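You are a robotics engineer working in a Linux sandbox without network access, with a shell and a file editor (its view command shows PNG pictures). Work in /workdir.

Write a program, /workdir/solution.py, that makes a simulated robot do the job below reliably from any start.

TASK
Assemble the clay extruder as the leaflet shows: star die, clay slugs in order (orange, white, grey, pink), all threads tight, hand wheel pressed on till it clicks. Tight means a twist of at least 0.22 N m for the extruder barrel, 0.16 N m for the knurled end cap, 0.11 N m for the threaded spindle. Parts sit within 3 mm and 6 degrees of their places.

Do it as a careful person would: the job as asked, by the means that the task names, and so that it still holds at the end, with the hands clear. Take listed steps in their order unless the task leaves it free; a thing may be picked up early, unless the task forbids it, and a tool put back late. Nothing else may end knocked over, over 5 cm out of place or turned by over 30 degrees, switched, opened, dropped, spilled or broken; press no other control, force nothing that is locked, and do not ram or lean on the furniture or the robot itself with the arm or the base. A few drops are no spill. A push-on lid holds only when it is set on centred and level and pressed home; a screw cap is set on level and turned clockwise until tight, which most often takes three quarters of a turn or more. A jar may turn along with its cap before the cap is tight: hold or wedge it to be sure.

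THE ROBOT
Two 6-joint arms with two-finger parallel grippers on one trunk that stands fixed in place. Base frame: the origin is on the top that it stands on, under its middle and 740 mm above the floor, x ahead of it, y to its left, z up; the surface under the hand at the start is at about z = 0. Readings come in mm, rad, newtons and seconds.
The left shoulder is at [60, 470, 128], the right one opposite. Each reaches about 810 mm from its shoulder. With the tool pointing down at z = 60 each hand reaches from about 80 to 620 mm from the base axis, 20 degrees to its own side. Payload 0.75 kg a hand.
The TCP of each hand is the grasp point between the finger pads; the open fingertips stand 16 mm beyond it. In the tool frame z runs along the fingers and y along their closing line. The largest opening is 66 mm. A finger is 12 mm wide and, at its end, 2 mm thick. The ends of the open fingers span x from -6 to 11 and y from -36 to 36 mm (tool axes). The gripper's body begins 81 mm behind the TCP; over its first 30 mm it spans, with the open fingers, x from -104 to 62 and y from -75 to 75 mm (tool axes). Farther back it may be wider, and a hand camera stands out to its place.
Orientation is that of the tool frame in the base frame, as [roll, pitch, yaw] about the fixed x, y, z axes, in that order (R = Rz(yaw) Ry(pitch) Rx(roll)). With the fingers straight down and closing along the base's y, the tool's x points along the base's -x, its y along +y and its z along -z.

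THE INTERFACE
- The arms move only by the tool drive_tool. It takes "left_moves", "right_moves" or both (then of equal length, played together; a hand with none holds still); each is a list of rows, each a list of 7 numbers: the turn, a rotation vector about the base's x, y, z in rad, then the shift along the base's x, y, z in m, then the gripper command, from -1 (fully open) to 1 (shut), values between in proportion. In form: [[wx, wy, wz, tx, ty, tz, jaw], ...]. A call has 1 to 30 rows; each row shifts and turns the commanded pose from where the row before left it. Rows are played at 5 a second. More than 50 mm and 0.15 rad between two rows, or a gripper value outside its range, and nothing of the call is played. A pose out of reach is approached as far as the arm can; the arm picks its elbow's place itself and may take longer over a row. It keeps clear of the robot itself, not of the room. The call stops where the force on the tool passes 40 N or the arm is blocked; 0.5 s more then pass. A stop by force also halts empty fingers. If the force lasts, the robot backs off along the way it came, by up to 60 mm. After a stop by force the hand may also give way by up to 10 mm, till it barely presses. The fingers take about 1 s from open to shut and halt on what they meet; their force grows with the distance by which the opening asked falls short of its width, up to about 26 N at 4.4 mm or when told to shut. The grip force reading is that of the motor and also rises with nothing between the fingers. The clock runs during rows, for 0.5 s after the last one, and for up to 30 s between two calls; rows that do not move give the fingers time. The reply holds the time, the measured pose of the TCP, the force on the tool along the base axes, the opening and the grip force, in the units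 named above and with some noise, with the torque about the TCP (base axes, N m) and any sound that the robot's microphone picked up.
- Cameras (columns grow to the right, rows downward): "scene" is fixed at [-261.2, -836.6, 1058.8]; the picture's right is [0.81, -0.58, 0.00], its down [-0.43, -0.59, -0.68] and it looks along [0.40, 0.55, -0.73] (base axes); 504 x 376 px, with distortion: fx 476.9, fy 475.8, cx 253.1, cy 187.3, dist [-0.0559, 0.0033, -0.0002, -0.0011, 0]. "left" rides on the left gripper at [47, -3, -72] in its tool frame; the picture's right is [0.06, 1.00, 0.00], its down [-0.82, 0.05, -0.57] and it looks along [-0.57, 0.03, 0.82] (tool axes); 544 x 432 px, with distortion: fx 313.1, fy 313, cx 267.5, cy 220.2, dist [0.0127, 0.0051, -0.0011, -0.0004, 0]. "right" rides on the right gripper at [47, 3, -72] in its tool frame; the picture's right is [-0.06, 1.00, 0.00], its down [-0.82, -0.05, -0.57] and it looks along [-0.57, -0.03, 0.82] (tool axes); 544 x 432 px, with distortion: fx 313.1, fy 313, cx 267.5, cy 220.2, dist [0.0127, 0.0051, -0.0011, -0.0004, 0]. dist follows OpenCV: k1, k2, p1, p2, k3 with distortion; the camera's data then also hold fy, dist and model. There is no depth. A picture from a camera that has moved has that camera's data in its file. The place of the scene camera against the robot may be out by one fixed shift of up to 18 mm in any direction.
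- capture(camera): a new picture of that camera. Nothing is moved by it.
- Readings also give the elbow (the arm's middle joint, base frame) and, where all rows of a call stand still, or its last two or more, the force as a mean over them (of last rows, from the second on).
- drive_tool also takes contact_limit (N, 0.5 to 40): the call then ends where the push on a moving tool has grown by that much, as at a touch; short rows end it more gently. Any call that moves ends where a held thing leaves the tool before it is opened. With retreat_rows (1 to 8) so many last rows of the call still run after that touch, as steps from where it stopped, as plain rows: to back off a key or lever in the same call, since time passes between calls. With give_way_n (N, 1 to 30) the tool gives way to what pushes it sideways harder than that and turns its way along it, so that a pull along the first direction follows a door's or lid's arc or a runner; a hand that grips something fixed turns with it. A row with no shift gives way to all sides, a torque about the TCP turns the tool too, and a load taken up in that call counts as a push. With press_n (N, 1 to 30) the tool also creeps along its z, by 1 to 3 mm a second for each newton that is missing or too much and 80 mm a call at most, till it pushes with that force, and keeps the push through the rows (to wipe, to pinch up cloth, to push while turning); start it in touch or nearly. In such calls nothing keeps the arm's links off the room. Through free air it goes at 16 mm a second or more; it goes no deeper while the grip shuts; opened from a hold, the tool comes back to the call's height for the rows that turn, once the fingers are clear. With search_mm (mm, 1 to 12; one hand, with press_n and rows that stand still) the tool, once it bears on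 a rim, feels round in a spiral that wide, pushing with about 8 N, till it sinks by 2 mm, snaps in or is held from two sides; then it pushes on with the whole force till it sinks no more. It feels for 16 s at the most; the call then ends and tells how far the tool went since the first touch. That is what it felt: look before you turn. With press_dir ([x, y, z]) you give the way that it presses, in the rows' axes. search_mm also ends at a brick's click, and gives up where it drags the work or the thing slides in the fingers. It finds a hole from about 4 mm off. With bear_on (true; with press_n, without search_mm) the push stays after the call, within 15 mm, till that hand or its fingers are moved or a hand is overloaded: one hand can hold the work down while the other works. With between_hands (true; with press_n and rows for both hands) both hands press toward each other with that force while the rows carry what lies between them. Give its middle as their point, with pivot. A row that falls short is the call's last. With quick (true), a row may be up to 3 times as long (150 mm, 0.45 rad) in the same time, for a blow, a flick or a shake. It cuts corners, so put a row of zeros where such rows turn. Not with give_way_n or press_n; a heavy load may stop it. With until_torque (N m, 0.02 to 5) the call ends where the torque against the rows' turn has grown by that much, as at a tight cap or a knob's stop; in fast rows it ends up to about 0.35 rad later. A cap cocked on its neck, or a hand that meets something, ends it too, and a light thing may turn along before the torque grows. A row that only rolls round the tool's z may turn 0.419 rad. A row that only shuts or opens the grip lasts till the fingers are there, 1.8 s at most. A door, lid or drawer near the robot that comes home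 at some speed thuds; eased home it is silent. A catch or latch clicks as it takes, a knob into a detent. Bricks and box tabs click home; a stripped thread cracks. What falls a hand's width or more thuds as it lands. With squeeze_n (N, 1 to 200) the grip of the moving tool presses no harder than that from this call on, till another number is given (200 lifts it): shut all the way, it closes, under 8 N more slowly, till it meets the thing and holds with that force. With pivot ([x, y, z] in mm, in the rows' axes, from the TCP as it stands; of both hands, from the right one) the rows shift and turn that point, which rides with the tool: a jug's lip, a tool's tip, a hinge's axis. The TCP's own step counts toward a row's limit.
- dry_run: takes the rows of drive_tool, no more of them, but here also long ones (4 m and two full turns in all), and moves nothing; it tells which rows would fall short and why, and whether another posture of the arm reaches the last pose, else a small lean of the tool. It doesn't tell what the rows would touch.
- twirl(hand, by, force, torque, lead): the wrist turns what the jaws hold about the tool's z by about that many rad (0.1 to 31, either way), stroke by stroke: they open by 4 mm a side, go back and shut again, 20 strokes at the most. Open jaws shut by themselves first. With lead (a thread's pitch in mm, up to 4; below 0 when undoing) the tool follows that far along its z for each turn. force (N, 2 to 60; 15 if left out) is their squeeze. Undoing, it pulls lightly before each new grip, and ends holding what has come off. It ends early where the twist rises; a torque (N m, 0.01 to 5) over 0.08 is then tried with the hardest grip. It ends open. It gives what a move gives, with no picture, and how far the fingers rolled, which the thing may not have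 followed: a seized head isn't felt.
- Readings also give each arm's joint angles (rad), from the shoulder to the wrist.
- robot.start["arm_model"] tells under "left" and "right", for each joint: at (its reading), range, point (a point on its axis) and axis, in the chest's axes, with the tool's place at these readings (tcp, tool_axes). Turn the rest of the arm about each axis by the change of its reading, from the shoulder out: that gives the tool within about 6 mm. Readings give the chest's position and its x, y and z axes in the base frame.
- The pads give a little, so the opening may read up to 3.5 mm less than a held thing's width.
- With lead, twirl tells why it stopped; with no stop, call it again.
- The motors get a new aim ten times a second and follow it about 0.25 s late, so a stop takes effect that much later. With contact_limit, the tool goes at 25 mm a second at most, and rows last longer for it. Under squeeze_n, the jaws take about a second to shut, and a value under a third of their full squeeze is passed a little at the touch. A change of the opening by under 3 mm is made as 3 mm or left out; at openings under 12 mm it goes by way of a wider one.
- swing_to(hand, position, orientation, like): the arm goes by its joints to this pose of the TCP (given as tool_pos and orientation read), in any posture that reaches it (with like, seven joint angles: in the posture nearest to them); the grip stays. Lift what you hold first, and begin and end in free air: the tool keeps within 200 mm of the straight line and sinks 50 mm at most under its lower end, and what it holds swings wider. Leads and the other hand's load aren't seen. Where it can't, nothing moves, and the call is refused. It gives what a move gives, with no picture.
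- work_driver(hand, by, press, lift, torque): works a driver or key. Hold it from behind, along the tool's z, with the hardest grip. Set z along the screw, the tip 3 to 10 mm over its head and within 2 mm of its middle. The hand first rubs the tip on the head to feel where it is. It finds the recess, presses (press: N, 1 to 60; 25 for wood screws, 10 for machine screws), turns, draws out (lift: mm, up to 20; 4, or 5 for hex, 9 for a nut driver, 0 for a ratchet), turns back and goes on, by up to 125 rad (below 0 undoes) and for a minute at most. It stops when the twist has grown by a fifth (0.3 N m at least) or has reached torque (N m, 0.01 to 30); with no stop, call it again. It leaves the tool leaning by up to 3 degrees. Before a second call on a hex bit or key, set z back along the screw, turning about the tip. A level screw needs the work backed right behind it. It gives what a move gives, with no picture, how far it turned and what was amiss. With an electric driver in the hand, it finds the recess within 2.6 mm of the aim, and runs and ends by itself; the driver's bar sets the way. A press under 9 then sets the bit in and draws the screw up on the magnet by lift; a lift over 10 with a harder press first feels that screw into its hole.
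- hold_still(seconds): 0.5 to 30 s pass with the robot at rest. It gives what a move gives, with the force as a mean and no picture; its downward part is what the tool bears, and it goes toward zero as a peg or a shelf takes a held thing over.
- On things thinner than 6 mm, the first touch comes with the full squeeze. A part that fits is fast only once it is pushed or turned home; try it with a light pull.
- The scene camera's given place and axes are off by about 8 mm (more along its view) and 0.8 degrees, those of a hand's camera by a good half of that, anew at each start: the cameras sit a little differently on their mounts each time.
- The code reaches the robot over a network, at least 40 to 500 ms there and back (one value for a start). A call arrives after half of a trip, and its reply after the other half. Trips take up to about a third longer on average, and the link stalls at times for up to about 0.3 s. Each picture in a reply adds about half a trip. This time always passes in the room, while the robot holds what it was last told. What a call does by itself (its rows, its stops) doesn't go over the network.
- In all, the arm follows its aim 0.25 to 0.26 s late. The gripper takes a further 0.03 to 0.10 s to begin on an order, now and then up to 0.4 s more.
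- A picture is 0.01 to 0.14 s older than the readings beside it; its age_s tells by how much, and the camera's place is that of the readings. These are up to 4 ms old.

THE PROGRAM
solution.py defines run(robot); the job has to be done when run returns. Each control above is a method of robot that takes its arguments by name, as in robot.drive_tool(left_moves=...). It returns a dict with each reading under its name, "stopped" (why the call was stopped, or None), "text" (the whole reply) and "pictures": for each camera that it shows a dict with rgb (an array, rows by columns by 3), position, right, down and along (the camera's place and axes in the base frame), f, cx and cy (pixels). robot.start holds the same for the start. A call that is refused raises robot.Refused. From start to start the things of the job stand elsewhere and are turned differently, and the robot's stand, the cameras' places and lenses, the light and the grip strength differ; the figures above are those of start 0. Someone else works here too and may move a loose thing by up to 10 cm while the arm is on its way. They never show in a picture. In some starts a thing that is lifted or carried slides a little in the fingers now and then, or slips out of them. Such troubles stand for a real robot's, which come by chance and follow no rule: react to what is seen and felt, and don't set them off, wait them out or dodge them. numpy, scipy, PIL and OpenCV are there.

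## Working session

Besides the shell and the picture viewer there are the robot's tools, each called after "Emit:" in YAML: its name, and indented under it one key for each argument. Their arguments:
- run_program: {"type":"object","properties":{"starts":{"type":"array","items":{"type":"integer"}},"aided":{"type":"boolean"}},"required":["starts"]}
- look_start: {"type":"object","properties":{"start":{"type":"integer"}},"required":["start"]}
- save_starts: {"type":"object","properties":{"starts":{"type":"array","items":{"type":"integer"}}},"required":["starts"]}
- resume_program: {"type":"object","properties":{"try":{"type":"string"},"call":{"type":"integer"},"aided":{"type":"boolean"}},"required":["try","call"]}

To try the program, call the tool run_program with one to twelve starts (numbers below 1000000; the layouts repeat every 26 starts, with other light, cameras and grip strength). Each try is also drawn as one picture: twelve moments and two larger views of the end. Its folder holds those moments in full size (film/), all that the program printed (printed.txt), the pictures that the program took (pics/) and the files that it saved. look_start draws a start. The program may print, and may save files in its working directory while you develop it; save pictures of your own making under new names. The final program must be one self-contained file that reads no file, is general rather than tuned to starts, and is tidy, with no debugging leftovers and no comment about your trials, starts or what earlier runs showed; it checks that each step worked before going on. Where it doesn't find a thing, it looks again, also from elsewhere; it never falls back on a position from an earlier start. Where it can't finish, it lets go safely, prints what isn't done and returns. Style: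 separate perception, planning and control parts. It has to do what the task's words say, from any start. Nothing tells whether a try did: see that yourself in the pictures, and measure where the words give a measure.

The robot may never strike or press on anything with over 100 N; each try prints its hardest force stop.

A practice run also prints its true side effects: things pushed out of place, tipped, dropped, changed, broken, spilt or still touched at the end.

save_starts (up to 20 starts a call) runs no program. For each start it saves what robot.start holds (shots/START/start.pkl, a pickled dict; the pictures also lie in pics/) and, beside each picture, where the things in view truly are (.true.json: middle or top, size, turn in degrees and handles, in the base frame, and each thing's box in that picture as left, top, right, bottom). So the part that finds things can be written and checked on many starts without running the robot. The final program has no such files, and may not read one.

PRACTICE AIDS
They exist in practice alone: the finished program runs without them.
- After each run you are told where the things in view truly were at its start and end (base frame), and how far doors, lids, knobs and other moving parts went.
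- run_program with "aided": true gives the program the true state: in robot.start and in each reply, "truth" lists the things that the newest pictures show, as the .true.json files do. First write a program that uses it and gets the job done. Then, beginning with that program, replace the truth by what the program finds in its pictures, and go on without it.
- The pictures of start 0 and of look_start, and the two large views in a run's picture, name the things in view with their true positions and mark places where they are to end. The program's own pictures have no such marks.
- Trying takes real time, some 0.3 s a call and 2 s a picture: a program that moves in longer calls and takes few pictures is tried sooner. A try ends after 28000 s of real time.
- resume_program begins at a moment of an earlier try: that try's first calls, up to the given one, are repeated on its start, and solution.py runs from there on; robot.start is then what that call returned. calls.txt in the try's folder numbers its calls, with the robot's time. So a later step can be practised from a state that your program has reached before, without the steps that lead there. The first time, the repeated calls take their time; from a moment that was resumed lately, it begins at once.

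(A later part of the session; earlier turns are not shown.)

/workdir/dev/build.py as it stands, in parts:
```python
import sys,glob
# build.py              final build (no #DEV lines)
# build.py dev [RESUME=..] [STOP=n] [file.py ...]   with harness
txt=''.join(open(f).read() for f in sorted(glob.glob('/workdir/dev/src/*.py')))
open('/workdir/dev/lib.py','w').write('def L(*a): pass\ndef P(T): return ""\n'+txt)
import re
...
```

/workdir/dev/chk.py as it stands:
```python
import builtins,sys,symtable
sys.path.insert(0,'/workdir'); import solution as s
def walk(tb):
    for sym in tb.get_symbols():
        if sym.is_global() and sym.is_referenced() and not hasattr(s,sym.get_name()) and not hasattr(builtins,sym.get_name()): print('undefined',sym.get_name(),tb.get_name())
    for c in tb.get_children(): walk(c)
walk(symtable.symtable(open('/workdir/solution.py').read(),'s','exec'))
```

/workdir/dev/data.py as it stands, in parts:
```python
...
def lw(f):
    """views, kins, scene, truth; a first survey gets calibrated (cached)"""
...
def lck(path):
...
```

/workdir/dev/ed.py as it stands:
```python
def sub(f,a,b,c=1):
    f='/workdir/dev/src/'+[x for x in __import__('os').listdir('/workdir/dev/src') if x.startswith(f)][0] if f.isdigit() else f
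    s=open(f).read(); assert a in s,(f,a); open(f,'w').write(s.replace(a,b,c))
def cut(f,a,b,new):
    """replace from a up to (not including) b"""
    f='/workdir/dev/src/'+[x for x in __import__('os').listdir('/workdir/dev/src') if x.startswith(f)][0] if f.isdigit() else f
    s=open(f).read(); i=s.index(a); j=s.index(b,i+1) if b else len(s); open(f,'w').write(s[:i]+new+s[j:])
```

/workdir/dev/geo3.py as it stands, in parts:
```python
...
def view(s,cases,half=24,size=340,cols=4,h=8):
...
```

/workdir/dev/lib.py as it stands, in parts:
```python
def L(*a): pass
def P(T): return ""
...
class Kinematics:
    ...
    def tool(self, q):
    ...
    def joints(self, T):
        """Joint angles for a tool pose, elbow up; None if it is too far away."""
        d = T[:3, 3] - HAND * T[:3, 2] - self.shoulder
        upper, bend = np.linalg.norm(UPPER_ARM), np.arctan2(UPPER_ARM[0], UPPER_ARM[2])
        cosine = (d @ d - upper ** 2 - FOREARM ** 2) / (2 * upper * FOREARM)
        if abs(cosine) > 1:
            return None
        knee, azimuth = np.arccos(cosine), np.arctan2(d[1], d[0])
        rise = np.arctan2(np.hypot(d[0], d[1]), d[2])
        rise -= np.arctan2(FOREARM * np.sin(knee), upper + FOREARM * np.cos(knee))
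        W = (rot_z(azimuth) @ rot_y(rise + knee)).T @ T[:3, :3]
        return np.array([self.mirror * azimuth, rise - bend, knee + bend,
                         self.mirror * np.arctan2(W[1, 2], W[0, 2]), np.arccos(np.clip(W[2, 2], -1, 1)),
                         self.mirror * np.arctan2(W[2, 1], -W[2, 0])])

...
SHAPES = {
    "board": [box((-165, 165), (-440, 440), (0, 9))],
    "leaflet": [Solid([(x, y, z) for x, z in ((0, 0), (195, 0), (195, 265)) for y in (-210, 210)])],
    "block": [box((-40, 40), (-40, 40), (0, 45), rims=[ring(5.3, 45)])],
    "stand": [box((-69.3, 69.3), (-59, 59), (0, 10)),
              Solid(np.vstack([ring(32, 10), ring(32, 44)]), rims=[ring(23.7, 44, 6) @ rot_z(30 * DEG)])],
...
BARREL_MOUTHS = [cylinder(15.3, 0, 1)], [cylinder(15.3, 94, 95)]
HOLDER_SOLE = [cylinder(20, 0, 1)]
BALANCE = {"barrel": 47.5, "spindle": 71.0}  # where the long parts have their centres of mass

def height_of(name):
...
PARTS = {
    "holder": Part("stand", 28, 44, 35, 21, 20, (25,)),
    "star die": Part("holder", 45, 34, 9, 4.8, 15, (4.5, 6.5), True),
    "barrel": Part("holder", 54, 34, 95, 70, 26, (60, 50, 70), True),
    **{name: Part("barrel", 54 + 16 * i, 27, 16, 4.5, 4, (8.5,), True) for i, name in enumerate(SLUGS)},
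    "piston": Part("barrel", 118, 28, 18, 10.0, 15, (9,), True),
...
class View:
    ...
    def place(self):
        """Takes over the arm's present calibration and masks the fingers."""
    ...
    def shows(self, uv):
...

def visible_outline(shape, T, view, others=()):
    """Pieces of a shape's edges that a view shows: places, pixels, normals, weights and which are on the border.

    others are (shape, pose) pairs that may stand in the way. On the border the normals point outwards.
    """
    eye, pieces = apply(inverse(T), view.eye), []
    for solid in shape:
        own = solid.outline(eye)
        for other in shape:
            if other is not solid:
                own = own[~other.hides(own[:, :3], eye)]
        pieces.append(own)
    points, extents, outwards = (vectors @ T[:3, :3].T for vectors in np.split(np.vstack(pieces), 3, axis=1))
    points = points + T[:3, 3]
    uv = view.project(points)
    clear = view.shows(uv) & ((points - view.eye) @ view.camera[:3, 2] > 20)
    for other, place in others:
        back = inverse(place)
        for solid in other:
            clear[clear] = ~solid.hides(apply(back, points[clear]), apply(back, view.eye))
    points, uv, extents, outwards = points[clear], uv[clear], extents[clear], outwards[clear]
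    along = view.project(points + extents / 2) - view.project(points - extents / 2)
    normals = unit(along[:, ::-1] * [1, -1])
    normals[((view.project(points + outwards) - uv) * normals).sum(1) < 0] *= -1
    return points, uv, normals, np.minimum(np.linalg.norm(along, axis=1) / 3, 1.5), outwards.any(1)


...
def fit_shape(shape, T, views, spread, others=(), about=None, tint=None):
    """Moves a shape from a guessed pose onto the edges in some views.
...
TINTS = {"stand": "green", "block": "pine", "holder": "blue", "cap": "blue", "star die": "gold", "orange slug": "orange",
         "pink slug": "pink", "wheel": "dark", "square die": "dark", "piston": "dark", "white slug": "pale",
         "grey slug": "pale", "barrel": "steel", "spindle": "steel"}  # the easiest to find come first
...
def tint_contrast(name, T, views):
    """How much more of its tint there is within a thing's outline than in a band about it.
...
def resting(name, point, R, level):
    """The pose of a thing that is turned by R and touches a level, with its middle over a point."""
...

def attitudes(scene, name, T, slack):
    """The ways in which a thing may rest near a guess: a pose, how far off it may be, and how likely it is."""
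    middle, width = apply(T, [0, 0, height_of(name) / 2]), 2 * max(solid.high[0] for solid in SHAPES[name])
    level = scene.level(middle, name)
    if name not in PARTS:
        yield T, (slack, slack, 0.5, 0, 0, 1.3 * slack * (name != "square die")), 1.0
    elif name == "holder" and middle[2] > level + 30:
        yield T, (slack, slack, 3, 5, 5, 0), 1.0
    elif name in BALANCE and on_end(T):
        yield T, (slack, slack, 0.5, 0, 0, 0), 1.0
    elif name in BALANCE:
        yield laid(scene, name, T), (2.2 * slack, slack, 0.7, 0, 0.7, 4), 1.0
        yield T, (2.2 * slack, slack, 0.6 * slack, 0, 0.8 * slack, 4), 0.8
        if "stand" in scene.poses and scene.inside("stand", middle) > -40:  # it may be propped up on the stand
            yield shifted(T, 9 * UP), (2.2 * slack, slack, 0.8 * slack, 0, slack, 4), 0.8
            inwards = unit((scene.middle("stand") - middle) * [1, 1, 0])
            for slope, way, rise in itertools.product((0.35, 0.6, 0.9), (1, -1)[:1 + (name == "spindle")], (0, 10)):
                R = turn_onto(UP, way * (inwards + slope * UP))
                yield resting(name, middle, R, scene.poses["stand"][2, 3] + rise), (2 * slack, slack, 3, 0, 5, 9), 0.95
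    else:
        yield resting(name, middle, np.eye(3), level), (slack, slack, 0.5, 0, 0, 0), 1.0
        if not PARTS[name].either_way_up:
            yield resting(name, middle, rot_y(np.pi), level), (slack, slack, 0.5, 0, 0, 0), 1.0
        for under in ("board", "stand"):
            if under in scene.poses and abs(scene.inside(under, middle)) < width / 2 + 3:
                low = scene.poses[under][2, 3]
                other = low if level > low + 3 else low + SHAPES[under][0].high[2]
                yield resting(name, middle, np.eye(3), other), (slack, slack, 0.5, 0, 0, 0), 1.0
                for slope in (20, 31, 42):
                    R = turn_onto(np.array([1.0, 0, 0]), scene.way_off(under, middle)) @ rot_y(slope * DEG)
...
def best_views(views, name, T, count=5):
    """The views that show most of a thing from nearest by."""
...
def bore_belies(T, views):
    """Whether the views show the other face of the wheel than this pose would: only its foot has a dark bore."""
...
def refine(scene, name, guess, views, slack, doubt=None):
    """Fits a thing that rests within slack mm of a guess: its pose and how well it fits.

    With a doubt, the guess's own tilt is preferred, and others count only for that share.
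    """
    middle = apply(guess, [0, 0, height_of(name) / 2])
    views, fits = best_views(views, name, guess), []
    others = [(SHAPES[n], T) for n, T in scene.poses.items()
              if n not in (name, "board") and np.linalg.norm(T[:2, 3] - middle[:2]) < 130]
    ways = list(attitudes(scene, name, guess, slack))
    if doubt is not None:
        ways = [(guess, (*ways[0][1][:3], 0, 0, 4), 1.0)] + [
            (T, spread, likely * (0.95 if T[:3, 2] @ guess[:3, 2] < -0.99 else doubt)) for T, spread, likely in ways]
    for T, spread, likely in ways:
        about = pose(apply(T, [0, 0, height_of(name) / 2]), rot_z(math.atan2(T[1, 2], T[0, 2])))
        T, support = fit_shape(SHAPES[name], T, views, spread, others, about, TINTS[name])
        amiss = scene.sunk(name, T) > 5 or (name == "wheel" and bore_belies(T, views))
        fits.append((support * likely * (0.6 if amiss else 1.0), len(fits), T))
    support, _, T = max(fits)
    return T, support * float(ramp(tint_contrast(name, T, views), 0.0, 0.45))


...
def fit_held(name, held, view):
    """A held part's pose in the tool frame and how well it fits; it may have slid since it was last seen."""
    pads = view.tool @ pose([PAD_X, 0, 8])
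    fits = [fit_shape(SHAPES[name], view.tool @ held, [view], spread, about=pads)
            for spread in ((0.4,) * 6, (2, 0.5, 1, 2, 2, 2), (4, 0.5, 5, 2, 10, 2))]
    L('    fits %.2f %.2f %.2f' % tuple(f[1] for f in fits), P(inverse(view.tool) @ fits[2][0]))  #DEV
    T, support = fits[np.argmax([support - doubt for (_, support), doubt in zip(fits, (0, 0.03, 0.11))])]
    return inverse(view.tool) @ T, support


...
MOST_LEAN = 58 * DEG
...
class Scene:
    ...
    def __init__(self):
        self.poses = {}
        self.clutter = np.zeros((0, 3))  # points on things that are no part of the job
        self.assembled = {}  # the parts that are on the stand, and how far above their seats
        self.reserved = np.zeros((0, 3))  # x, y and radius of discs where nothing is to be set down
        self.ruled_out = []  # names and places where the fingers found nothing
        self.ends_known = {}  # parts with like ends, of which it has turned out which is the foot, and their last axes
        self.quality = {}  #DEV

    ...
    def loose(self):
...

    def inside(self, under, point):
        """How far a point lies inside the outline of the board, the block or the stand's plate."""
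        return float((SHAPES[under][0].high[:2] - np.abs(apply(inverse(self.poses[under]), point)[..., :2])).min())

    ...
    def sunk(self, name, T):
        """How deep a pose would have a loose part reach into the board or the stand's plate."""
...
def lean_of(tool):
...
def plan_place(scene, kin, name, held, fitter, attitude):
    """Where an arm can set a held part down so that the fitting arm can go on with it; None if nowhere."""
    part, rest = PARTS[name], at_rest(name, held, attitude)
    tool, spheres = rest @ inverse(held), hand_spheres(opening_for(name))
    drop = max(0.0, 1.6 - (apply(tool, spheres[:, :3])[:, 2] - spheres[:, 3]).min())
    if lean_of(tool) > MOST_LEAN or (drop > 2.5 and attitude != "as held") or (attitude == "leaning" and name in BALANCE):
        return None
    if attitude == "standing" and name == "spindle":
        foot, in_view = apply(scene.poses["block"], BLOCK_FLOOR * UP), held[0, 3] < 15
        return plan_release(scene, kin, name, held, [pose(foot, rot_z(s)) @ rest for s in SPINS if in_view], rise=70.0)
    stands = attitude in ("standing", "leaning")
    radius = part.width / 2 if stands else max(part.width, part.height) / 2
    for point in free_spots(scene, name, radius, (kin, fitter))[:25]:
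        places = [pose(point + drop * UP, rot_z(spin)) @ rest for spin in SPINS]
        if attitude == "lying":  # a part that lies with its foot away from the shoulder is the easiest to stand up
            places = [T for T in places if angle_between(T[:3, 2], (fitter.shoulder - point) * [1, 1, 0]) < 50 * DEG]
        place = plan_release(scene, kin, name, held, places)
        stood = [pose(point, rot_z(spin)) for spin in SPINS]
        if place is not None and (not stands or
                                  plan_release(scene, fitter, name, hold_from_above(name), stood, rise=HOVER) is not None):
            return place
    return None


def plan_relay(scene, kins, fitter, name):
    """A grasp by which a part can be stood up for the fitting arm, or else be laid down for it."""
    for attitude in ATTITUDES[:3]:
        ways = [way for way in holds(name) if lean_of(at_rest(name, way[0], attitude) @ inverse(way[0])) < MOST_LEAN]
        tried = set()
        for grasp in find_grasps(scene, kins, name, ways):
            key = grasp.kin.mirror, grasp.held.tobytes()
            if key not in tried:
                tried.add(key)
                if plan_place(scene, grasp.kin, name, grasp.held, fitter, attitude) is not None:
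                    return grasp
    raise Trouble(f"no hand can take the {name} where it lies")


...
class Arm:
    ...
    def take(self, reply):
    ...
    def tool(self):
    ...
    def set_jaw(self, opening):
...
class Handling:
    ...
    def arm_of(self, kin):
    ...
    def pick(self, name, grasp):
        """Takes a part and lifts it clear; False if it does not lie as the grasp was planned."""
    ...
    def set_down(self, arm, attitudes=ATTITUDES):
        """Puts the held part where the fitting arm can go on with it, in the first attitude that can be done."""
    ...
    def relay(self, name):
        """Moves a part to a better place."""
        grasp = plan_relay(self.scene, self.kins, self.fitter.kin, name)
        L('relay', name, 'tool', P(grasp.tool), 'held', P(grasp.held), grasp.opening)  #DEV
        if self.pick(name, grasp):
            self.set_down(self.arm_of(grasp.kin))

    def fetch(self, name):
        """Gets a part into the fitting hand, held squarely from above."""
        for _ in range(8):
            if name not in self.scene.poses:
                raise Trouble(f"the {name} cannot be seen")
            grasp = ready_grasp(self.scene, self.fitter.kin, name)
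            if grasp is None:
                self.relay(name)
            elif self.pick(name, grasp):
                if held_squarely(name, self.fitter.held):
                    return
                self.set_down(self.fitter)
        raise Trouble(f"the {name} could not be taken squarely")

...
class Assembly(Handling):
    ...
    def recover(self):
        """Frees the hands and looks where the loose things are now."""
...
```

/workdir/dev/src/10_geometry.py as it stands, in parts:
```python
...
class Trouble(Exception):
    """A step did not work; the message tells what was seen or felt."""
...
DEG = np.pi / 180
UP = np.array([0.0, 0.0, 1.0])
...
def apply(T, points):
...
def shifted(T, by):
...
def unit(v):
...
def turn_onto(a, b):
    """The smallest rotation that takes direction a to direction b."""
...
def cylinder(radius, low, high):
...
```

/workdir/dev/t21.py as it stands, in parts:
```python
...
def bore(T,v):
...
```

```bash
cd /workdir/dev; python3 - <<'E'
from ed import *
# propped on the block
cut('50','''        if "stand" in scene.poses and scene.inside("stand", middle) > -40:''','''    else:
        yield resting(name, middle, np.eye(3), level), (slack, slack, 0.5''','''        yield from propped_up(scene, name, T, slack)
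''')
sub('50','''def attitudes(scene, name, T, slack):''','''def propped_up(scene, name, T, slack):
    """The attitudes of a long part that leans on the stand's tube or on the block's edge."""
    middle = apply(T, [0, 0, height_of(name) / 2])
    for prop in ("stand", "block"):
        if prop in scene.poses and scene.inside(prop, middle) > -40:
            yield shifted(T, 9 * UP), (2.2 * slack, slack, 0.8 * slack, 0, slack, 4), 0.8
            inwards = scene.middle(prop) - middle
            inwards = unit((inwards if prop == "stand" else T[:3, 2] * (T[:2, 2] @ inwards[:2])) * [1, 1, 0])
            for slope, way, rise in itertools.product((0.35, 0.6, 0.9), (1, -1)[:1 + (name == "spindle")], (0, 10)):
                R = turn_onto(UP, way * (inwards + slope * UP))
                yield resting(name, middle, R, scene.poses[prop][2, 3] + rise), (2 * slack, slack, 3, 0, 5, 9), 0.95


def attitudes(scene, name, T, slack):''')
# overturned holder
sub('30','''HOLDER_SOLE = [cylinder(20, 0, 1)]
''','''HOLDER_SOLE, HOLDER_BORE = [cylinder(20, 0, 1)], [cylinder(10.5, 0, 0.1)]
''')
sub('45','''def visible_outline(''','''def shape_seen(name, T, view):
    """The shape whose edges a view shows. From below, the holder's hexagon hides its tube and leaves only the bore."""
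    return HOLDER_BORE if name == "holder" and unit(view.eye - T[:3, 3]) @ T[:3, 2] < -0.75 else SHAPES[name]


def visible_outline(''')
sub('50','''        T, support = fit_shape(SHAPES[name], T, views, spread, others, about, TINTS[name])
        amiss = scene.sunk(name, T) > 5 or (name == "wheel" and bore_belies(T, views))
''','''        T, support = fit_shape(shape_seen(name, T, views[0]), T, views, spread, others, about, TINTS[name])
        amiss = (scene.sunk(name, T) > 5 or (name == "wheel" and bore_belies(T, views))
                 or (name == "holder" and tint_contrast(name, T, views) < 0.15))
''')
sub('50','''    views, fits = best_views(views, name, guess), []
''','''    views, fits = best_views(views, name, guess), []
    if not views:
        return guess, 0.0
''')
sub('55','''    fits = [fit_shape(SHAPES[name], view.tool @ held, [view], spread, about=pads)''','''    fits = [fit_shape(shape_seen(name, view.tool @ held, view), view.tool @ held, [view], spread, about=pads)''')
# crowded parts
sub('60','''    def inside(self, under, point):''','''    def neighbours(self, name):
        """The loose parts that lie close to a thing, the nearest first."""
        far = {other: np.linalg.norm(self.middle(other) - self.middle(name)) - (height_of(other) + height_of(name)) / 2
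               for other in self.loose() if other in PARTS and other in self.poses and other != name}
        return sorted((other for other in far if far[other] < 50), key=far.get)

    def inside(self, under, point):''')
sub('60','''or else be laid down for it."""''','''or else be laid down for it; None if there is none."""''')
sub('60','''    raise Trouble(f"no hand can take the {name} where it lies")''','''    return None''')
cut('80','''        """Moves a part to a better place."""''','''    def fetch(''','''        """Moves a part to a better place or, if no hand gets to it, a part that crowds it."""
        scene = self.scene
        for part in (name, *scene.neighbours(name)):
            grasp = plan_relay(scene, self.kins, self.fitter.kin, part)
            if grasp is not None:
                break
        else:
            scene.ruled_out.append((name, scene.middle(name)))  # it may be no more than a likeness
            raise Trouble(f"no hand can take the {name} where it lies")
        L('relay', part, 'tool', P(grasp.tool), 'held', P(grasp.held), grasp.opening)  #DEV
        if self.pick(part, grasp):
            self.set_down(self.arm_of(grasp.kin))

''')
sub('60','names and places where the fingers found nothing','names and places that have come to nothing')
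E
cat > rec.py <<'E'
_dev_job=dev_job
def dev_job(job):
    job=_dev_job(job)
    for arm in job.arms.values(): arm.take(job.robot.start); arm.load=None; arm.set_jaw(arm.opening); arm.lead=np.zeros(6)
    job.recover()
    return job
E
python3 build.py dev; python3 chk.py | grep -v " top$"; python3 t24.py spindle 062_start15/w127 062_start15/w128 062_start15/w129 | grep "OK\|start\|s$"; ls ../runs/062_start12 | grep "^w" | head -12; python3 t24.py holder 062_start12/w015 062_start12/w017 062_start12/w019 062_start12/w001
```

```text
062_start15/w127 [461.0, -216.0, 47.0] 50 20.0
   (None, -40) guess [ 447.5  -210.     19.66] [ 0.64 -0.76  0.11] -> [ 456.51 -215.78   44.46] [ 0.33 -0.7   0.64] 0.50 OK
  9s
062_start15/w128 [461.0, -216.0, 47.0] 50 20.0
   (None, -40) guess [ 450.   -212.5    19.66] [ 0.64 -0.76  0.11] -> [ 457.32 -213.84   47.28] [ 0.3  -0.75  0.59] 0.48 OK
  9s
062_start15/w129 [461.0, -216.0, 47.0] 50 20.0
  11s
w001_survey.pkl
w004_recover.pkl
w006_near.pkl
w009_recover.pkl
w015_recover.pkl
w017_near.pkl
w019_near.pkl
w020_again.pkl
w021_again.pkl
w023_near.pkl
w024_again.pkl
w025_again.pkl
062_start12/w015 [224.0, -56.0, 27.0] 180 75.0
   (None, 0) guess [220.  -57.5  26.5] [ 0.  0. -1.] -> [221.47 -56.76  26.15] [ 0.  0. -1.] 0.84 OK
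   (None, 13) guess [222.5 -52.5  26.5] [ 0.  0. -1.] -> [221.49 -56.74  26.15] [ 0.  0. -1.] 0.84 OK
   ('any', 0) guess [222.5 -62.5  26.5] [0. 0. 1.] -> [221.49 -56.8   26.16] [ 0.  0. -1.] 0.84 OK
   ('any', 0) guess [220.  -62.5  26.5] [ 0.  0. -1.] -> [221.47 -56.79  26.16] [ 0.  0. -1.] 0.84 OK
   (None, -40) guess [215.  -82.5  26.5] [ 0.  0. -1.] -> [213.7  -83.41  26.45] [ 0.  0. -1.] 0.04 
  12s
062_start12/w017 [224.0, -56.0, 27.0] 180 75.0
   (None, 0) guess [222.5 -60.   26.5] [ 0.  0. -1.] -> [221.79 -58.01  26.58] [ 0.  0. -1.] 0.89 OK
   (None, 13) guess [222.5 -57.5  26.5] [ 0.  0. -1.] -> [221.79 -58.01  26.58] [ 0.  0. -1.] 0.89 OK
   ('any', 0) guess [222.5 -57.5  26.5] [0. 0. 1.] -> [221.79 -58.01  26.58] [ 0.  0. -1.] 0.89 OK
   ('any', 0) guess [222.5 -60.   26.5] [ 0.  0. -1.] -> [221.79 -58.01  26.58] [ 0.  0. -1.] 0.89 OK
   (None, -40) guess [220.  -60.   26.5] [ 0.  0. -1.] -> [221.78 -58.01  26.58] [ 0.  0. -1.] 0.89 OK
  4s
062_start12/w019 [224.0, -56.0, 27.0] 180 75.0
   (None, 0) guess [220.  -57.5  26.5] [ 0.  0. -1.] -> [221.67 -57.99  26.5 ] [ 0.  0. -1.] 0.89 OK
   (None, 13) guess [222.5 -57.5  26.5] [ 0.  0. -1.] -> [221.68 -58.    26.5 ] [ 0.  0. -1.] 0.89 OK
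   ('any', 0) guess [222.5 -57.5  26.5] [0. 0. 1.] -> [221.68 -58.    26.5 ] [ 0.  0. -1.] 0.89 OK
   ('any', 0) guess [222.5 -60.   26.5] [ 0.  0. -1.] -> [221.68 -58.    26.5 ] [ 0.  0. -1.] 0.89 OK
   (None, -40) guess [220.  -60.   26.5] [ 0.  0. -1.] -> [221.67 -58.    26.5 ] [ 0.  0. -1.] 0.89 OK
  4s
062_start12/w001 [149.0, 159.0, 18.0] 0 39.0
   (None, 0) guess [475.  180.   17.5] [0. 0. 1.] -> [477.59 177.7   16.89] [0. 0. 1.] 0.63 
   (None, 0) guess [147.5 160.   17.5] [ 0.  0. -1.] -> [147.38 158.81  17.99] [0. 0. 1.] 0.75 OK
   (None, 13) guess [477.5 177.5  17.5] [0. 0. 1.] -> [477.59 177.7   16.88] [0. 0. 1.] 0.63 
   (None, 13) guess [147.5 157.5  17.5] [0. 0. 1.] -> [147.38 158.81  17.99] [0. 0. 1.] 0.75 OK
   (None, 13) guess [147.5 157.5  17.5] [ 0.  0. -1.] -> [147.38 158.81  17.99] [0. 0. 1.] 0.75 OK
   ('any', 0) guess [147.5 160.   17.5] [0. 0. 1.] -> [147.38 158.81  17.99] [0. 0. 1.] 0.75 OK
   ('any', 0) guess [475.  180.   17.5] [0. 0. 1.] -> [477.59 177.7   16.89] [0. 0. 1.] 0.63 
   ('any', 0) guess [147.5 160.   17.5] [ 0.  0. -1.] -> [147.38 158.81  17.99] [0. 0. 1.] 0.75 OK
   ('any', 0) guess [475.  180.   17.5] [ 0.  0. -1.] -> [477.59 177.7   16.89] [0. 0. 1.] 0.63 
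  14s
```

```bash
cd /workdir/dev; timeout 570 python3 td.py '049_start*/w001' '062_start*/w001' '061_start*/w001' 2>&1 | cut -c1-220; ls ../runs | sed 's/_start.*//' | sort | uniq -c | tail -22 | tr '\n' ' '
```

```text
049_29/w001 27s  [0.4] c14
049_39/w001 25s  [0.26] c56
049_40/w001 21s  [0.1] c44
049_41/w001 27s  [0.16] c37
049_42/w001 19s  [0.26] c35
049_43/w001 23s  [0.04] c35
049_45/w001 20s  RIVALS white slug 0.36 barrel, grey slug 0.36 barrel, [0.17] c32
049_48/w001 21s  [0.33] c39
049_49/w001 20s  [0.18] c41
049_50/w001 21s  [0.08] c31
049_51/w001 19s  RIVALS white slug 0.38 spindle, grey slug 0.38 spindle, [0.17] c34
049_60/w001 23s !!orange slug q0.63 [ 1.  1. -2.] t23/38 [0.17] c59
062_10/w001 22s  [0.28] c56
062_11/w001 20s  [0.26] c43
062_12/w001 23s  [0.07] c43
062_13/w001 24s  RIVALS white slug 0.37 spindle, grey slug 0.37 spindle, [0.35] c57
062_14/w001 22s  [0.32] c26
062_15/w001 29s  [0.24] c41
062_8/w001 26s !!orange slug q0.62 [ 1. -0. -2.] t23/38 [0.29] c59
062_9/w001 22s  [0.24] c35
061_0/w001 22s !!orange slug q0.46 [-1. -0. -5.] t0/27 [0.17] c90
061_1/w001 24s  [0.14] c43
061_2/w001 28s  [0.35] c30
061_3/w001 26s  [0.22] c22
061_4/w001 26s  [0.21] c88
061_5/w001 22s  [0.08] c60
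061_6/w001 20s  [0.11] c23
061_7/w001 20s  [0.26] c40
      1 042       1 043       1 044      12 045       1 046       1 047       1 048      12 049       1 050       4 051      12 052       1 053       1 054       1 055       1 056      12 057      10 058      10 059      10 060       8 061       8 062      10 063 
```

```bash
cd /workdir/dev; python3 - <<'E'
from data import *
for f in ('062_start12/w015','062_start15/w127'):
    v,k,sc,t=lw(f); print(f,max(x['call'] for x in t.values()),len(v))
E
grep CHECKPOINT ../runs/062_start15/log.txt | tail -2; grep CHECKPOINT ../runs/062_start12/log.txt; python3 build.py dev RESUME=062_start12/s02 STOP=3 rec.py
```

```text
062_start12/w015 214 16
062_start15/w127 1038 16
CHECKPOINT s10 call 746 t 1435.5 cpu 163 09:27:48
CHECKPOINT s11 call 942 t 1802.8 cpu 179 09:32:56
CHECKPOINT s01 call 34 t 28.2 cpu 30 09:08:40
CHECKPOINT s02 call 105 t 215.8 cpu 49 09:10:31
```

Emit:
resume_program:
  try: "062_start12"
  call: 214
  aided: true

```text
start 12: the program ran to its end; ended at 631 s after 113 calls; force stops 0; side effects: none; picture: runs/064_start12/film.png
truly, at the start (base frame, mm): cast extruder stand middle [374.0, 8.0, 31.0], turned 30.0 degrees; six-sided die holder middle [149.0, 159.0, 18.0], turned 39.0 degrees; star die middle [138.0, -20.0, 5.0], turned -66.0 degrees; orange clay slug middle [219.0, -316.0, 17.0], turned 22.0 degrees; white clay slug middle [320.0, -278.0, 17.0], turned 172.0 degrees; grey clay slug middle [285.0, -122.0, 17.0], turned -148.0 degrees; pink clay slug middle [433.0, -151.0, 17.0], turned 153.0 degrees; extruder piston middle [332.0, -211.0, 18.0], turned -19.0 degrees; extruder barrel middle [507.0, 80.0, 26.0], turned -154.0 degrees; knurled end cap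 middle [480.0, 179.0, 21.0], turned 6.0 degrees; threaded spindle middle [390.0, -363.0, 20.0], turned -54.0 degrees; hand wheel middle [394.0, 277.0, 19.0], turned 28.0 degrees; extruder ware board middle [371.0, 0.0, 5.0], turned -90.0 degrees; spindle block middle [441.0, -270.0, 32.0], turned -90.0 degrees; clay extruder leaflet middle [650.0, -22.0, 133.0], turned -90.0 degrees
truly, at the end (base frame, mm): cast extruder stand middle [312.0, -127.0, 31.0], turned 28.0 degrees; six-sided die holder middle [312.0, -127.0, 55.0], turned -35.0 degrees; star die middle [138.0, -20.0, 5.0], turned -66.0 degrees; orange clay slug middle [218.0, -318.0, 17.0], turned 22.0 degrees; white clay slug middle [319.0, -280.0, 17.0], turned 172.0 degrees; grey clay slug middle [183.0, -122.0, 8.0], turned -19.0 degrees; pink clay slug middle [432.0, -153.0, 17.0], turned 153.0 degrees; extruder piston middle [331.0, -213.0, 18.0], turned -19.0 degrees; extruder barrel middle [504.0, 77.0, 26.0], turned -153.0 degrees; knurled end cap middle [479.0, 178.0, 21.0], turned 6.0 degrees; threaded spindle middle [389.0, -364.0, 20.0], turned -25.0 degrees; hand wheel middle [393.0, 275.0, 19.0], turned 28.0 degrees; square die middle [290.0, 323.0, 14.0], turned -90.0 degrees; spindle block middle [440.0, -272.0, 32.0], turned -90.0 degrees; sealed red paint pot middle [666.0, -427.0, 31.0], turned -78.0 degrees
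Not done: put the star die in; screw the barrel tight; put the orange slug in; put the white slug in; put the grey slug in; put the pink slug in; put the piston in; screw the cap tight; screw the spindle tight; press the hand wheel on
```

```bash
cd /workdir/dev; grep -v "settle\|SHORT" ../runs/064_start12/log.txt | cut -c1-210 | head -50;  python3 build.py dev RESUME=062_start15/s11 rec.py
```

```text
  TRUTH MOVED holder [149.0, 159.0, 18.0] 0 -> [224.0, -56.0, 27.0] 180 calls 105 106
FOUND shift [-2.75 -1.96 -0.  ] stand q0.53 ; block q1.10 ; holder q0.88 ; cap q0.88 ; star die q0.87 ; orange slug q0.66 ; pink slug q0.75 ; wheel q1.23 ; square die q0.95 ; piston q0.90 ; white slug q0.77 ; g
relay holder tool [220.7 -48.9  25.1] tilt 35.0 yaw -84.0 held [ 17.3   0.  -10.5] tilt 35.0 yaw 0.0 66.0
hover holder right [214.8 -19.1  66.7] tilt 35.4 yaw -83.9 seen [221.6 -57.3  43.7] tilt 0.0 yaw -84.0 moved [ 0.07 -0.25  0.1 ] q 0.47 T[224, -56, 27] y75 t180 [9, 44]
  gripped 42.6 17.9 held [ 17.4   0.1 -10.4] tilt 34.9 yaw -0.4 T[224, -57, 28] y75 t180 [10, 45]
    fits 0.27 0.90 0.91 [ 18.8  -0.2 -14.7] tilt 31.9 yaw -0.5
  in hand [ 18.7  -0.2 -14.5] tilt 31.9 yaw -0.5 [-0.53  0.01  0.85] 0.90 opening 42.6 at [222.1 -56.8  90.9] tilt 3.5 yaw -84.4 T[225, -56, 69] y75 t179 [51, 86]
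  shine 0.0 0.0 0
  hex yaw 35.6 T[225, -56, 69] y75 t179 [51, 86]
set down holder as held [ 147.8 -209.    40.9] tilt 31.9 yaw -104.5 [ 152.4 -190.8   26.4] tilt 0.0 yaw -105.0
    fits 0.86 0.87 0.89 [ 19.   -0.1 -15. ] tilt 35.3 yaw -0.5
  in hand [ 18.7  -0.1 -14.7] tilt 31.8 yaw -0.5 [-0.53  0.01  0.85] 0.86 opening 42.6 at [ 147.3 -206.6   80.9] tilt 33.0 yaw -103.9 T[153, -194, 63] y51 t144 [32, 94]
  TRUTH MOVED holder [154.0, -197.0, 25.0] 153 -> [156.0, -190.0, 18.0] 180 calls 154 155
relay holder tool [ 151.9 -194.2   24.5] tilt 3.1 yaw -104.4 held [ 17.3   0.  -15.5] tilt 35.0 yaw 0.0 66.0
hover holder right [ 153.8 -191.5   79.9] tilt 2.9 yaw -104.8 seen [ 153.1 -200.3   35. ] tilt 0.0 yaw 180.0 moved [ 5.25  9.87 -5.91] q 0.09 T[156, -190, 18] y59 t180 [0, 35]
FOUND shift [-2.77 -1.96 -0.  ] holder q0.92 
relay holder tool [ 154.2 -183.1   16.5] tilt 35.0 yaw -96.0 held [ 17.3   0.  -10.5] tilt 35.0 yaw 0.0 66.0
hover holder right [ 157.7 -152.9   60.4] tilt 35.5 yaw -96.8 seen [ 153.4 -190.1   35.1] tilt 0.0 yaw -96.0 moved [0.05 1.14 0.09] q 0.52 T[156, -190, 18] y59 t180 [0, 35]
  gripped 42.9 18.7 held [ 17.7   0.5 -10.8] tilt 34.9 yaw 0.3 T[156, -190, 18] y59 t180 [0, 35]
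    fits 0.27 0.89 0.91 [ 19.5  -0.1 -15.1] tilt 33.4 yaw 0.2
  in hand [ 19.4  -0.1 -14.9] tilt 32.0 yaw 0.3 [-0.53  0.01  0.85] 0.89 opening 42.9 at [ 153.  -191.5   80.5] tilt 3.9 yaw -96.7 T[156, -191, 59] y59 t179 [41, 77]
  shine 0.0 0.0 0
  hex yaw 23.3 T[156, -191, 59] y59 t179 [41, 77]
set down holder lying [ 145.  -183.2   22. ] tilt 90.0 yaw 16.5 [ 151.1 -205.3   30.5] tilt 58.0 yaw 103.7
    fits 0.63 0.63 0.66 [ 20.   -0.1 -15. ] tilt 38.5 yaw 0.3
  in hand [ 19.6  -0.1 -15. ] tilt 32.1 yaw 0.3 [-0.53  0.01  0.85] 0.63 opening 42.9 at [ 145.  -182.1   54.1] tilt 89.7 yaw -4.8 T[154, -201, 54] y-172 t86 [23, 85]
relay holder tool [ 154.6 -215.4   30.9] tilt 35.0 yaw 107.5 held [23.5  0.  27.3] tilt 55.0 yaw 180.0 66.0
hover holder right [ 162.8 -246.2   78.3] tilt 35.0 yaw 108.3 seen [ 153.5 -186.1   21.4] tilt 90.0 yaw 14.4 moved [ 8.59 -4.16 -0.63] q 0.96 T[161, -202, 22] y-166 t90 [-4, 47]
relay holder tool [ 162.  -219.9   30.3] tilt 35.0 yaw 105.5 held [23.5  0.  27.3] tilt 55.0 yaw 180.0 66.0
hover holder right [ 168.7 -250.3   74.9] tilt 34.8 yaw 105.4 seen [ 153.4 -185.7   21.1] tilt 90.0 yaw 14.3 moved [-0.11  0.4  -0.22] q 0.96 T[161, -202, 22] y-166 t90 [-4, 47]
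  gripped 42.6 18.7 held [24.3 -0.7 27.7] tilt 55.4 yaw 179.9 T[162, -201, 22] y-167 t90 [-4, 48]
    fits 0.68 0.72 0.70 [24.4 -0.3 26.6] tilt 55.9 yaw 178.8
  in hand [24.4 -0.4 26.7] tilt 55.9 yaw 178.9 [-0.83  0.01 -0.56] 0.72 opening 42.6 at [ 152.  -186.8   67.5] tilt 89.4 yaw 31.8 T[159, -203, 67] y-165 t90 [42, 93]
  shine 17.273178100585938 4.1535797119140625 46
  hex yaw 15.4 T[159, -203, 67] y-165 t90 [42, 93]
set down holder standing [ 150. -200.    0.] tilt 0.0 yaw -163.1 [ 157.3 -204.2   35.2] tilt 55.9 yaw -30.6
    fits 0.69 0.70 0.70 [23.9 -0.5 27.3] tilt 55.1 yaw 118.0
  in hand [24.1 -0.4 26.9] tilt 55.3 yaw 117.8 [-0.82  0.01 -0.57] 0.69 opening 42.6 at [ 152.6 -199.1   29.9] tilt 0.2 yaw -163.1 T[156, -198, 47] y-22 t1 [29, 65]
hover holder right [ 150.4 -198.7   94.5] tilt 0.1 yaw -102.9 seen [ 150.3 -200.     0.2] tilt 0.0 yaw 76.9 moved [ 0.84 -0.72  0.18] q 0.98 T[153, -199, 18] y-21 t0 [0, 35]
  gripped 42.6 18.1 held [ 1.5 -0.1 38.1] tilt 0.4 yaw 179.9 T[153, -199, 18] y-21 t0 [0, 35]
    fits 0.28 0.81 0.81 [ 0.2  0.  36.2] tilt 0.2 yaw 180.0
  in hand [ 0.1  0.1 36.3] tilt 0.1 yaw 180.0 [-0.  0. -1.] 0.81 opening 42.6 at [ 150.6 -203.4   44.1] tilt 0.9 yaw 76.7 T[153, -202, 61] y-22 t0 [43, 79]
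  shine 1658.618019104004 47.708526611328125 51
  hex yaw 7.7 T[153, -202, 61] y-22 t0 [43, 79]
    fits 0.73 0.73 0.73 [ 0.3  0.  36.2] tilt 0.2 yaw 129.1
  in hand [ 0.2 -0.  36.3] tilt 0.1 yaw 129.0 [-0.  0. -1.] 0.73 opening 42.6 at [ 268.7 -104.9   77.4] tilt 0.1 yaw 115.3 T[271, -103, 94] y-34 t1 [76, 112]
  aim stand [ 309.  -128.8    9.8] tilt 0.0 yaw 25.8 moved [-0.46  0.57  0.73] 0.46 T[312, -127, 31] y28 t0 [9, 53]
    fits 0.75 0.76 0.76 [ 0.7  0.1 36. ] tilt 0.7 yaw 129.0
  in hand [ 0.4  0.1 36.1] tilt 0.3 yaw 129.0 [-0.01 -0.   -1.  ] 0.75 opening 42.6 at [ 310.8 -125.9   67.6] tilt 0.3 yaw 114.9 T[313, -124, 84] y-35 t1 [66, 102]
  lowered tool [ 308.8 -128.7   91.8] tilt 0.3 yaw -116.0 F [0.1, 0.2, 0.6] M [-0.03, -0.01, 0.02] op 42.6
```

Emit:
resume_program:
  try: "062_start15"
  call: 1038
  aided: true

```text
start 15: the program ran to its end; ended at 2462 s after 244 calls; force stops 0; side effects: none; picture: runs/065_start15/film.png
truly, at the start (base frame, mm): cast extruder stand middle [362.0, 61.0, 31.0], turned -1.0 degrees; six-sided die holder middle [291.0, 160.0, 27.0], turned -90.0 degrees; star die middle [224.0, 249.0, 14.0], turned 101.0 degrees; orange clay slug middle [242.0, -70.0, 17.0], turned -5.0 degrees; white clay slug middle [216.0, -314.0, 17.0], turned 26.0 degrees; grey clay slug middle [297.0, -249.0, 17.0], turned -45.0 degrees; pink clay slug middle [344.0, -169.0, 17.0], turned 31.0 degrees; extruder piston middle [350.0, -392.0, 18.0], turned -152.0 degrees; extruder barrel middle [456.0, -80.0, 26.0], turned 177.0 degrees; knurled end cap middle [409.0, -171.0, 21.0], turned -39.0 degrees; threaded spindle middle [379.0, -319.0, 20.0], turned -67.0 degrees; hand wheel middle [408.0, 359.0, 19.0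], turned -160.0 degrees; extruder ware board middle [371.0, 0.0, 5.0], turned -90.0 degrees; spindle block middle [441.0, -270.0, 32.0], turned -90.0 degrees; square die middle [291.0, 325.0, 14.0], turned -90.0 degrees; clay extruder leaflet middle [645.0, 28.0, 133.0], turned -90.0 degrees
truly, at the end (base frame, mm): cast extruder stand middle [290.0, -140.0, 31.0], turned 11.0 degrees; six-sided die holder middle [290.0, -140.0, 55.0], turned -51.0 degrees; extruder barrel middle [290.0, -140.0, 110.0], turned -121.0 degrees; knurled end cap middle [290.0, -140.0, 159.0], turned -141.0 degrees; hand wheel middle [290.0, -140.0, 252.0], turned 129.0 degrees; square die middle [290.0, 323.0, 14.0], turned -90.0 degrees; spindle block middle [438.0, -273.0, 32.0], turned -90.0 degrees; sealed red paint pot middle [666.0, -427.0, 31.0], turned -78.0 degrees; terracotta pinch bowl middle [666.0, 503.0, 26.0], turned -90.0 degrees
The extruder is assembled.
```

```bash
cd /workdir/dev; grep -v "settle\|SHORT\|fits" ../runs/065_start15/log.txt | cut -c1-210 | head -32; python3 - <<'E'
from ed import *
sub('60','''    if lean_of(tool) > MOST_LEAN or (drop > 2.5 and attitude != "as held") or (attitude == "leaning" and name in BALANCE):
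        return None
''','''    too_flat = lean_of(tool) > MOST_LEAN + 4 * DEG  # with leeway for a part that has turned in the fingers
    if too_flat or (drop > 2.5 and attitude != "as held") or (attitude == "leaning" and name in BALANCE):
        return None
''')
E
python3 build.py dev RESUME=062_start9/s06 STOP=7; cat > t25.py <<'E'
from data import *
sc,kins,truth=lck('062_start9/s06')
print(sc.neighbours('white slug'),[sc.neighbours(n) for n in sc.loose() if n in PARTS])
for n in ['white slug']+sc.neighbours('white slug'):
    g=plan_relay(sc,list(kins.values()),kins['right'],n); print(n,g and (g.tool[:3,3],g.opening))
E
python3 t25.py
```

```text
  TRUTH MOVED spindle [379.0, -321.0, 20.0] 84 -> [461.0, -216.0, 47.0] 50 calls 942 943
  TRUTH MOVED leaflet [645.0, 28.0, 133.0] 0 -> [641.0, 31.0, 133.0] 0 calls 942 969
FOUND shift [-2.02  2.03  0.  ] stand q0.58 ; block q0.99 ; wheel q1.16 ; square die q0.93 ; spindle MISSING
FOUND shift [-2.29  2.03  0.  ] spindle q0.48 
relay spindle tool [ 468.3 -236.3   77.4] tilt 7.4 yaw -73.1 held [-69.9   0.   61. ] tilt 55.0 yaw 180.0 52
hover spindle right [ 476.4 -233.3  129.5] tilt 7.8 yaw -73.3 seen [ 443.  -172.4   15. ] tilt 53.8 yaw 95.1 moved [ 1.89  0.81 -0.01] q 0.46 T[461, -216, 47] y20 t50 [0, 93]
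  gripped 27.0 25.2 held [-70.    0.7  62.6] tilt 55.0 yaw 179.9 T[460, -216, 47] y20 t50 [0, 93]
  in hand [-65.    1.3  66.5] tilt 50.9 yaw 179.5 [ 0.78 -0.02 -0.63] 0.58 opening 27.0 at [ 438.8 -178.7   46. ] tilt 49.8 yaw 97.4 T[457, -217, 82] y20 t50 [36, 128]
set down spindle standing [ 437.6 -271.2   12.2] tilt 0.0 yaw 90.7 [ 437.5 -260.6  104.6] tilt 50.9 yaw -90.7
  in hand [-65.    1.8  66.5] tilt 50.9 yaw 179.5 [ 0.78 -0.02 -0.63] 0.64 opening 27.0 at [ 482.8 -263.    80.1] tilt 0.3 yaw 91.9 T[485, -264, 135] y8 t0 [81, 189]
  aim block [ 437.8 -271.     7.2] tilt 0.0 yaw -0.1 moved [ 0.14  0.23 -0.  ] 0.91 T[441, -272, 32] y-90 t0 [9, 54]
  in hand [-65.1   1.8  66.3] tilt 51.0 yaw 179.5 [ 0.78 -0.02 -0.63] 0.65 opening 27.0 at [ 440.  -273.    60.3] tilt 0.5 yaw 90.5 T[443, -273, 115] y7 t1 [61, 169]
  lowered tool [ 438.1 -260.6  147.9] tilt 50.6 yaw -91.0 F [0.2, 0.2, -0.2] M [-0.02, 0.05, 0.01] op 27.0
  pressed [ 437.8 -271.6   12.9] tilt 0.3 yaw 90.6 tool [ 437.5 -261.6  105.3] tilt 50.7 yaw -91.2 F [0.2, 0.97, 3.24] M [0.07, -0.02, 0.01] op 27.0
hover spindle right [ 439.  -269.2  162.9] tilt 0.9 yaw -149.3 seen [ 438.2 -271.6   12.2] tilt 0.0 yaw 30.5 moved [ 0.42 -0.6  -0.07] q 0.68 T[441, -272, 68] y7 t0 [14, 122]
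  gripped 27.0 26.2 held [ 1.5  0.2 96.2] tilt 0.3 yaw -180.0 T[441, -272, 68] y7 t1 [14, 122]
  in hand [ 1.   1.2 95.6] tilt 0.8 yaw -180.0 [-0.   -0.01 -1.  ] 0.58 opening 27.0 at [ 434.2 -273.9   79.7] tilt 1.8 yaw 30.4 T[438, -274, 136] y7 t1 [81, 190]
  in hand [ 0.9  1.4 95.2] tilt 0.9 yaw -180.0 [ 0.   -0.02 -1.  ] 0.70 opening 27.0 at [ 251.8 -108.9  200.8] tilt 1.3 yaw 60.1 T[253, -109, 255] y37 t1 [201, 309]
  aim cap [ 288.2 -140.2  147. ] tilt 0.0 yaw 10.8 moved [ 0.19 -2.27 -1.01] 0.71 T[290, -140, 159] y-142 t0 [148, 171]
  in hand [ 0.9  1.4 95.1] tilt 0.9 yaw -180.0 [ 0.   -0.02 -1.  ] 0.68 opening 27.0 at [ 290.5 -137.8  182.4] tilt 0.2 yaw 59.9 T[292, -137, 237] y36 t0 [183, 291]
  lowered tool [ 288.9 -140.2  267.1] tilt 0.5 yaw -120.2 F [2.1, 2.6, 0.0] M [0.03, 0.0, 0.02] op 27.0
  rests 19.787560648004472 tool [ 288.2 -141.6  260.9] tilt 0.9 yaw -120.2 F [1.66, 3.34, 4.98] M [-0.04, 0.03, 0.04] op 27.0
  gauge spindle [ 0.55 -0.22 17.81] was 18.6 0.72 T[290, -140, 218] y-111 t0 [164, 272]
  stroke 4.961435840325785 False tool [ 286.9 -140.9  258.5] tilt 0.7 yaw 93.0 F [0.7, 2.1, -0.2] M [0.07, -0.06, 0.08] op 27.0
  gauge spindle [ 0.89 -0.19 13.71] was 13.9 0.70 T[290, -140, 214] y-32 t0 [160, 268]
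  stroke 4.96701557620508 False tool [ 286.9 -142.3  254.8] tilt 0.6 yaw 92.7 F [0.7, 0.7, -0.6] M [-0.04, 0.09, 0.05] op 27.3
  gauge spindle [0.61 0.12 9.85] was 9.8 0.76 T[290, -140, 210] y44 t0 [156, 264]
  stroke 4.9679516007209 False tool [ 286.6 -142.1  251.9] tilt 1.1 yaw 92.9 F [-0.7, -0.8, -0.3] M [-0.02, 0.09, 0.06] op 27.3
  gauge spindle [0.52 0.05 5.84] was 5.9 0.73 T[290, -140, 206] y121 t0 [152, 260]
  stroke 4.980033062872364 False tool [ 287.7 -141.9  247. ] tilt 0.7 yaw 92.0 F [0.8, 3.1, 0.9] M [-0.05, 0.05, 0.08] op 27.0
  gauge spindle [ 0.63 -0.12  2.06] was 1.9 0.72 T[290, -140, 202] y-164 t0 [148, 256]
  stroke 2.617802130241168 True tool [ 287.3 -142.6  243. ] tilt 0.8 yaw -133.0 F [0.1, -0.2, -0.2] M [0.05, -0.01, -0.22] op 27.3
['cap'] [['white slug'], [], [], ['spindle'], ['cap'], [], ['piston']]
white slug None
cap (array([ 424.24, -115.65,   31.31]), 66.0)
```

Emit:
resume_program:
  try: "062_start9"
  call: 814
  aided: true

```text
start 9: the program ran to its end; ended at 2259 s after 178 calls; force stops 0; side effects: none; picture: runs/066_start9/film.png
truly, at the start (base frame, mm): cast extruder stand middle [301.0, 0.0, 31.0], turned -90.0 degrees; six-sided die holder middle [241.0, 160.0, 27.0], turned -90.0 degrees; star die middle [191.0, 222.0, 14.0], turned 146.0 degrees; orange clay slug middle [118.0, -206.0, 8.0], turned -11.0 degrees; white clay slug middle [214.0, -141.0, 17.0], turned -158.0 degrees; grey clay slug middle [197.0, -365.0, 17.0], turned 50.0 degrees; pink clay slug middle [291.0, -160.0, 17.0], turned -90.0 degrees; extruder piston middle [297.0, -346.0, 18.0], turned -111.0 degrees; extruder barrel middle [429.0, -23.0, 26.0], turned -172.0 degrees; knurled end cap middle [424.0, -112.0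, 21.0], turned 123.0 degrees; threaded spindle middle [362.0, -374.0, 20.0], turned -156.0 degrees; hand wheel middle [453.0, 295.0, 19.0], turned -167.0 degrees; extruder ware board middle [321.0, 0.0, 5.0], turned -90.0 degrees; spindle block middle [391.0, -270.0, 32.0], turned -90.0 degrees; clay extruder leaflet middle [598.0, 9.0, 133.0], turned -91.0 degrees; square die middle [241.0, 325.0, 14.0], turned -90.0 degrees
truly, at the end (base frame, mm): cast extruder stand middle [225.0, -77.0, 31.0], turned -88.0 degrees; six-sided die holder middle [225.0, -77.0, 55.0], turned -150.0 degrees; white clay slug middle [301.0, -136.0, 22.0], turned -170.0 degrees; grey clay slug middle [197.0, -366.0, 17.0], turned 50.0 degrees; pink clay slug middle [291.0, -210.0, 17.0], turned -147.0 degrees; extruder piston middle [297.0, -347.0, 18.0], turned -111.0 degrees; extruder barrel middle [225.0, -77.0, 110.0], turned -76.0 degrees; knurled end cap middle [420.0, -109.0, 21.0], turned 121.0 degrees; threaded spindle middle [361.0, -374.0, 20.0], turned -162.0 degrees; hand wheel middle [452.0, 295.0, 19.0], turned -167.0 degrees; square die middle [240.0, 324.0, 14.0], turned -90.0 degrees; spindle block middle [391.0, -271.0, 32.0], turned -90.0 degrees; sealed red paint pot middle [616.0, -427.0, 31.0], turned -78.0 degrees; terracotta pinch bowl middle [616.0, 503.0, 26.0], turned -90.0 degrees; sealed green paint pot middle [641.0, -347.0, 31.0], turned -78.0 degrees
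Trouble with 'put the white slug in': the cap slipped out of the right hand
Trouble with 'put the white slug in': the fingers closed to 40 mm, which is not the width of the white slug
Trouble with 'put the white slug in': the fingers closed to 39 mm, which is not the width of the white slug
Trouble with 'put the white slug in': the fingers closed to 38 mm, which is not the width of the white slug
Trouble with 'put the white slug in': the fingers closed to 39 mm, which is not the width of the white slug
Not done: put the white slug in; put the grey slug in; put the pink slug in; put the piston in; screw the cap tight; screw the spindle tight; press the hand wheel on
```

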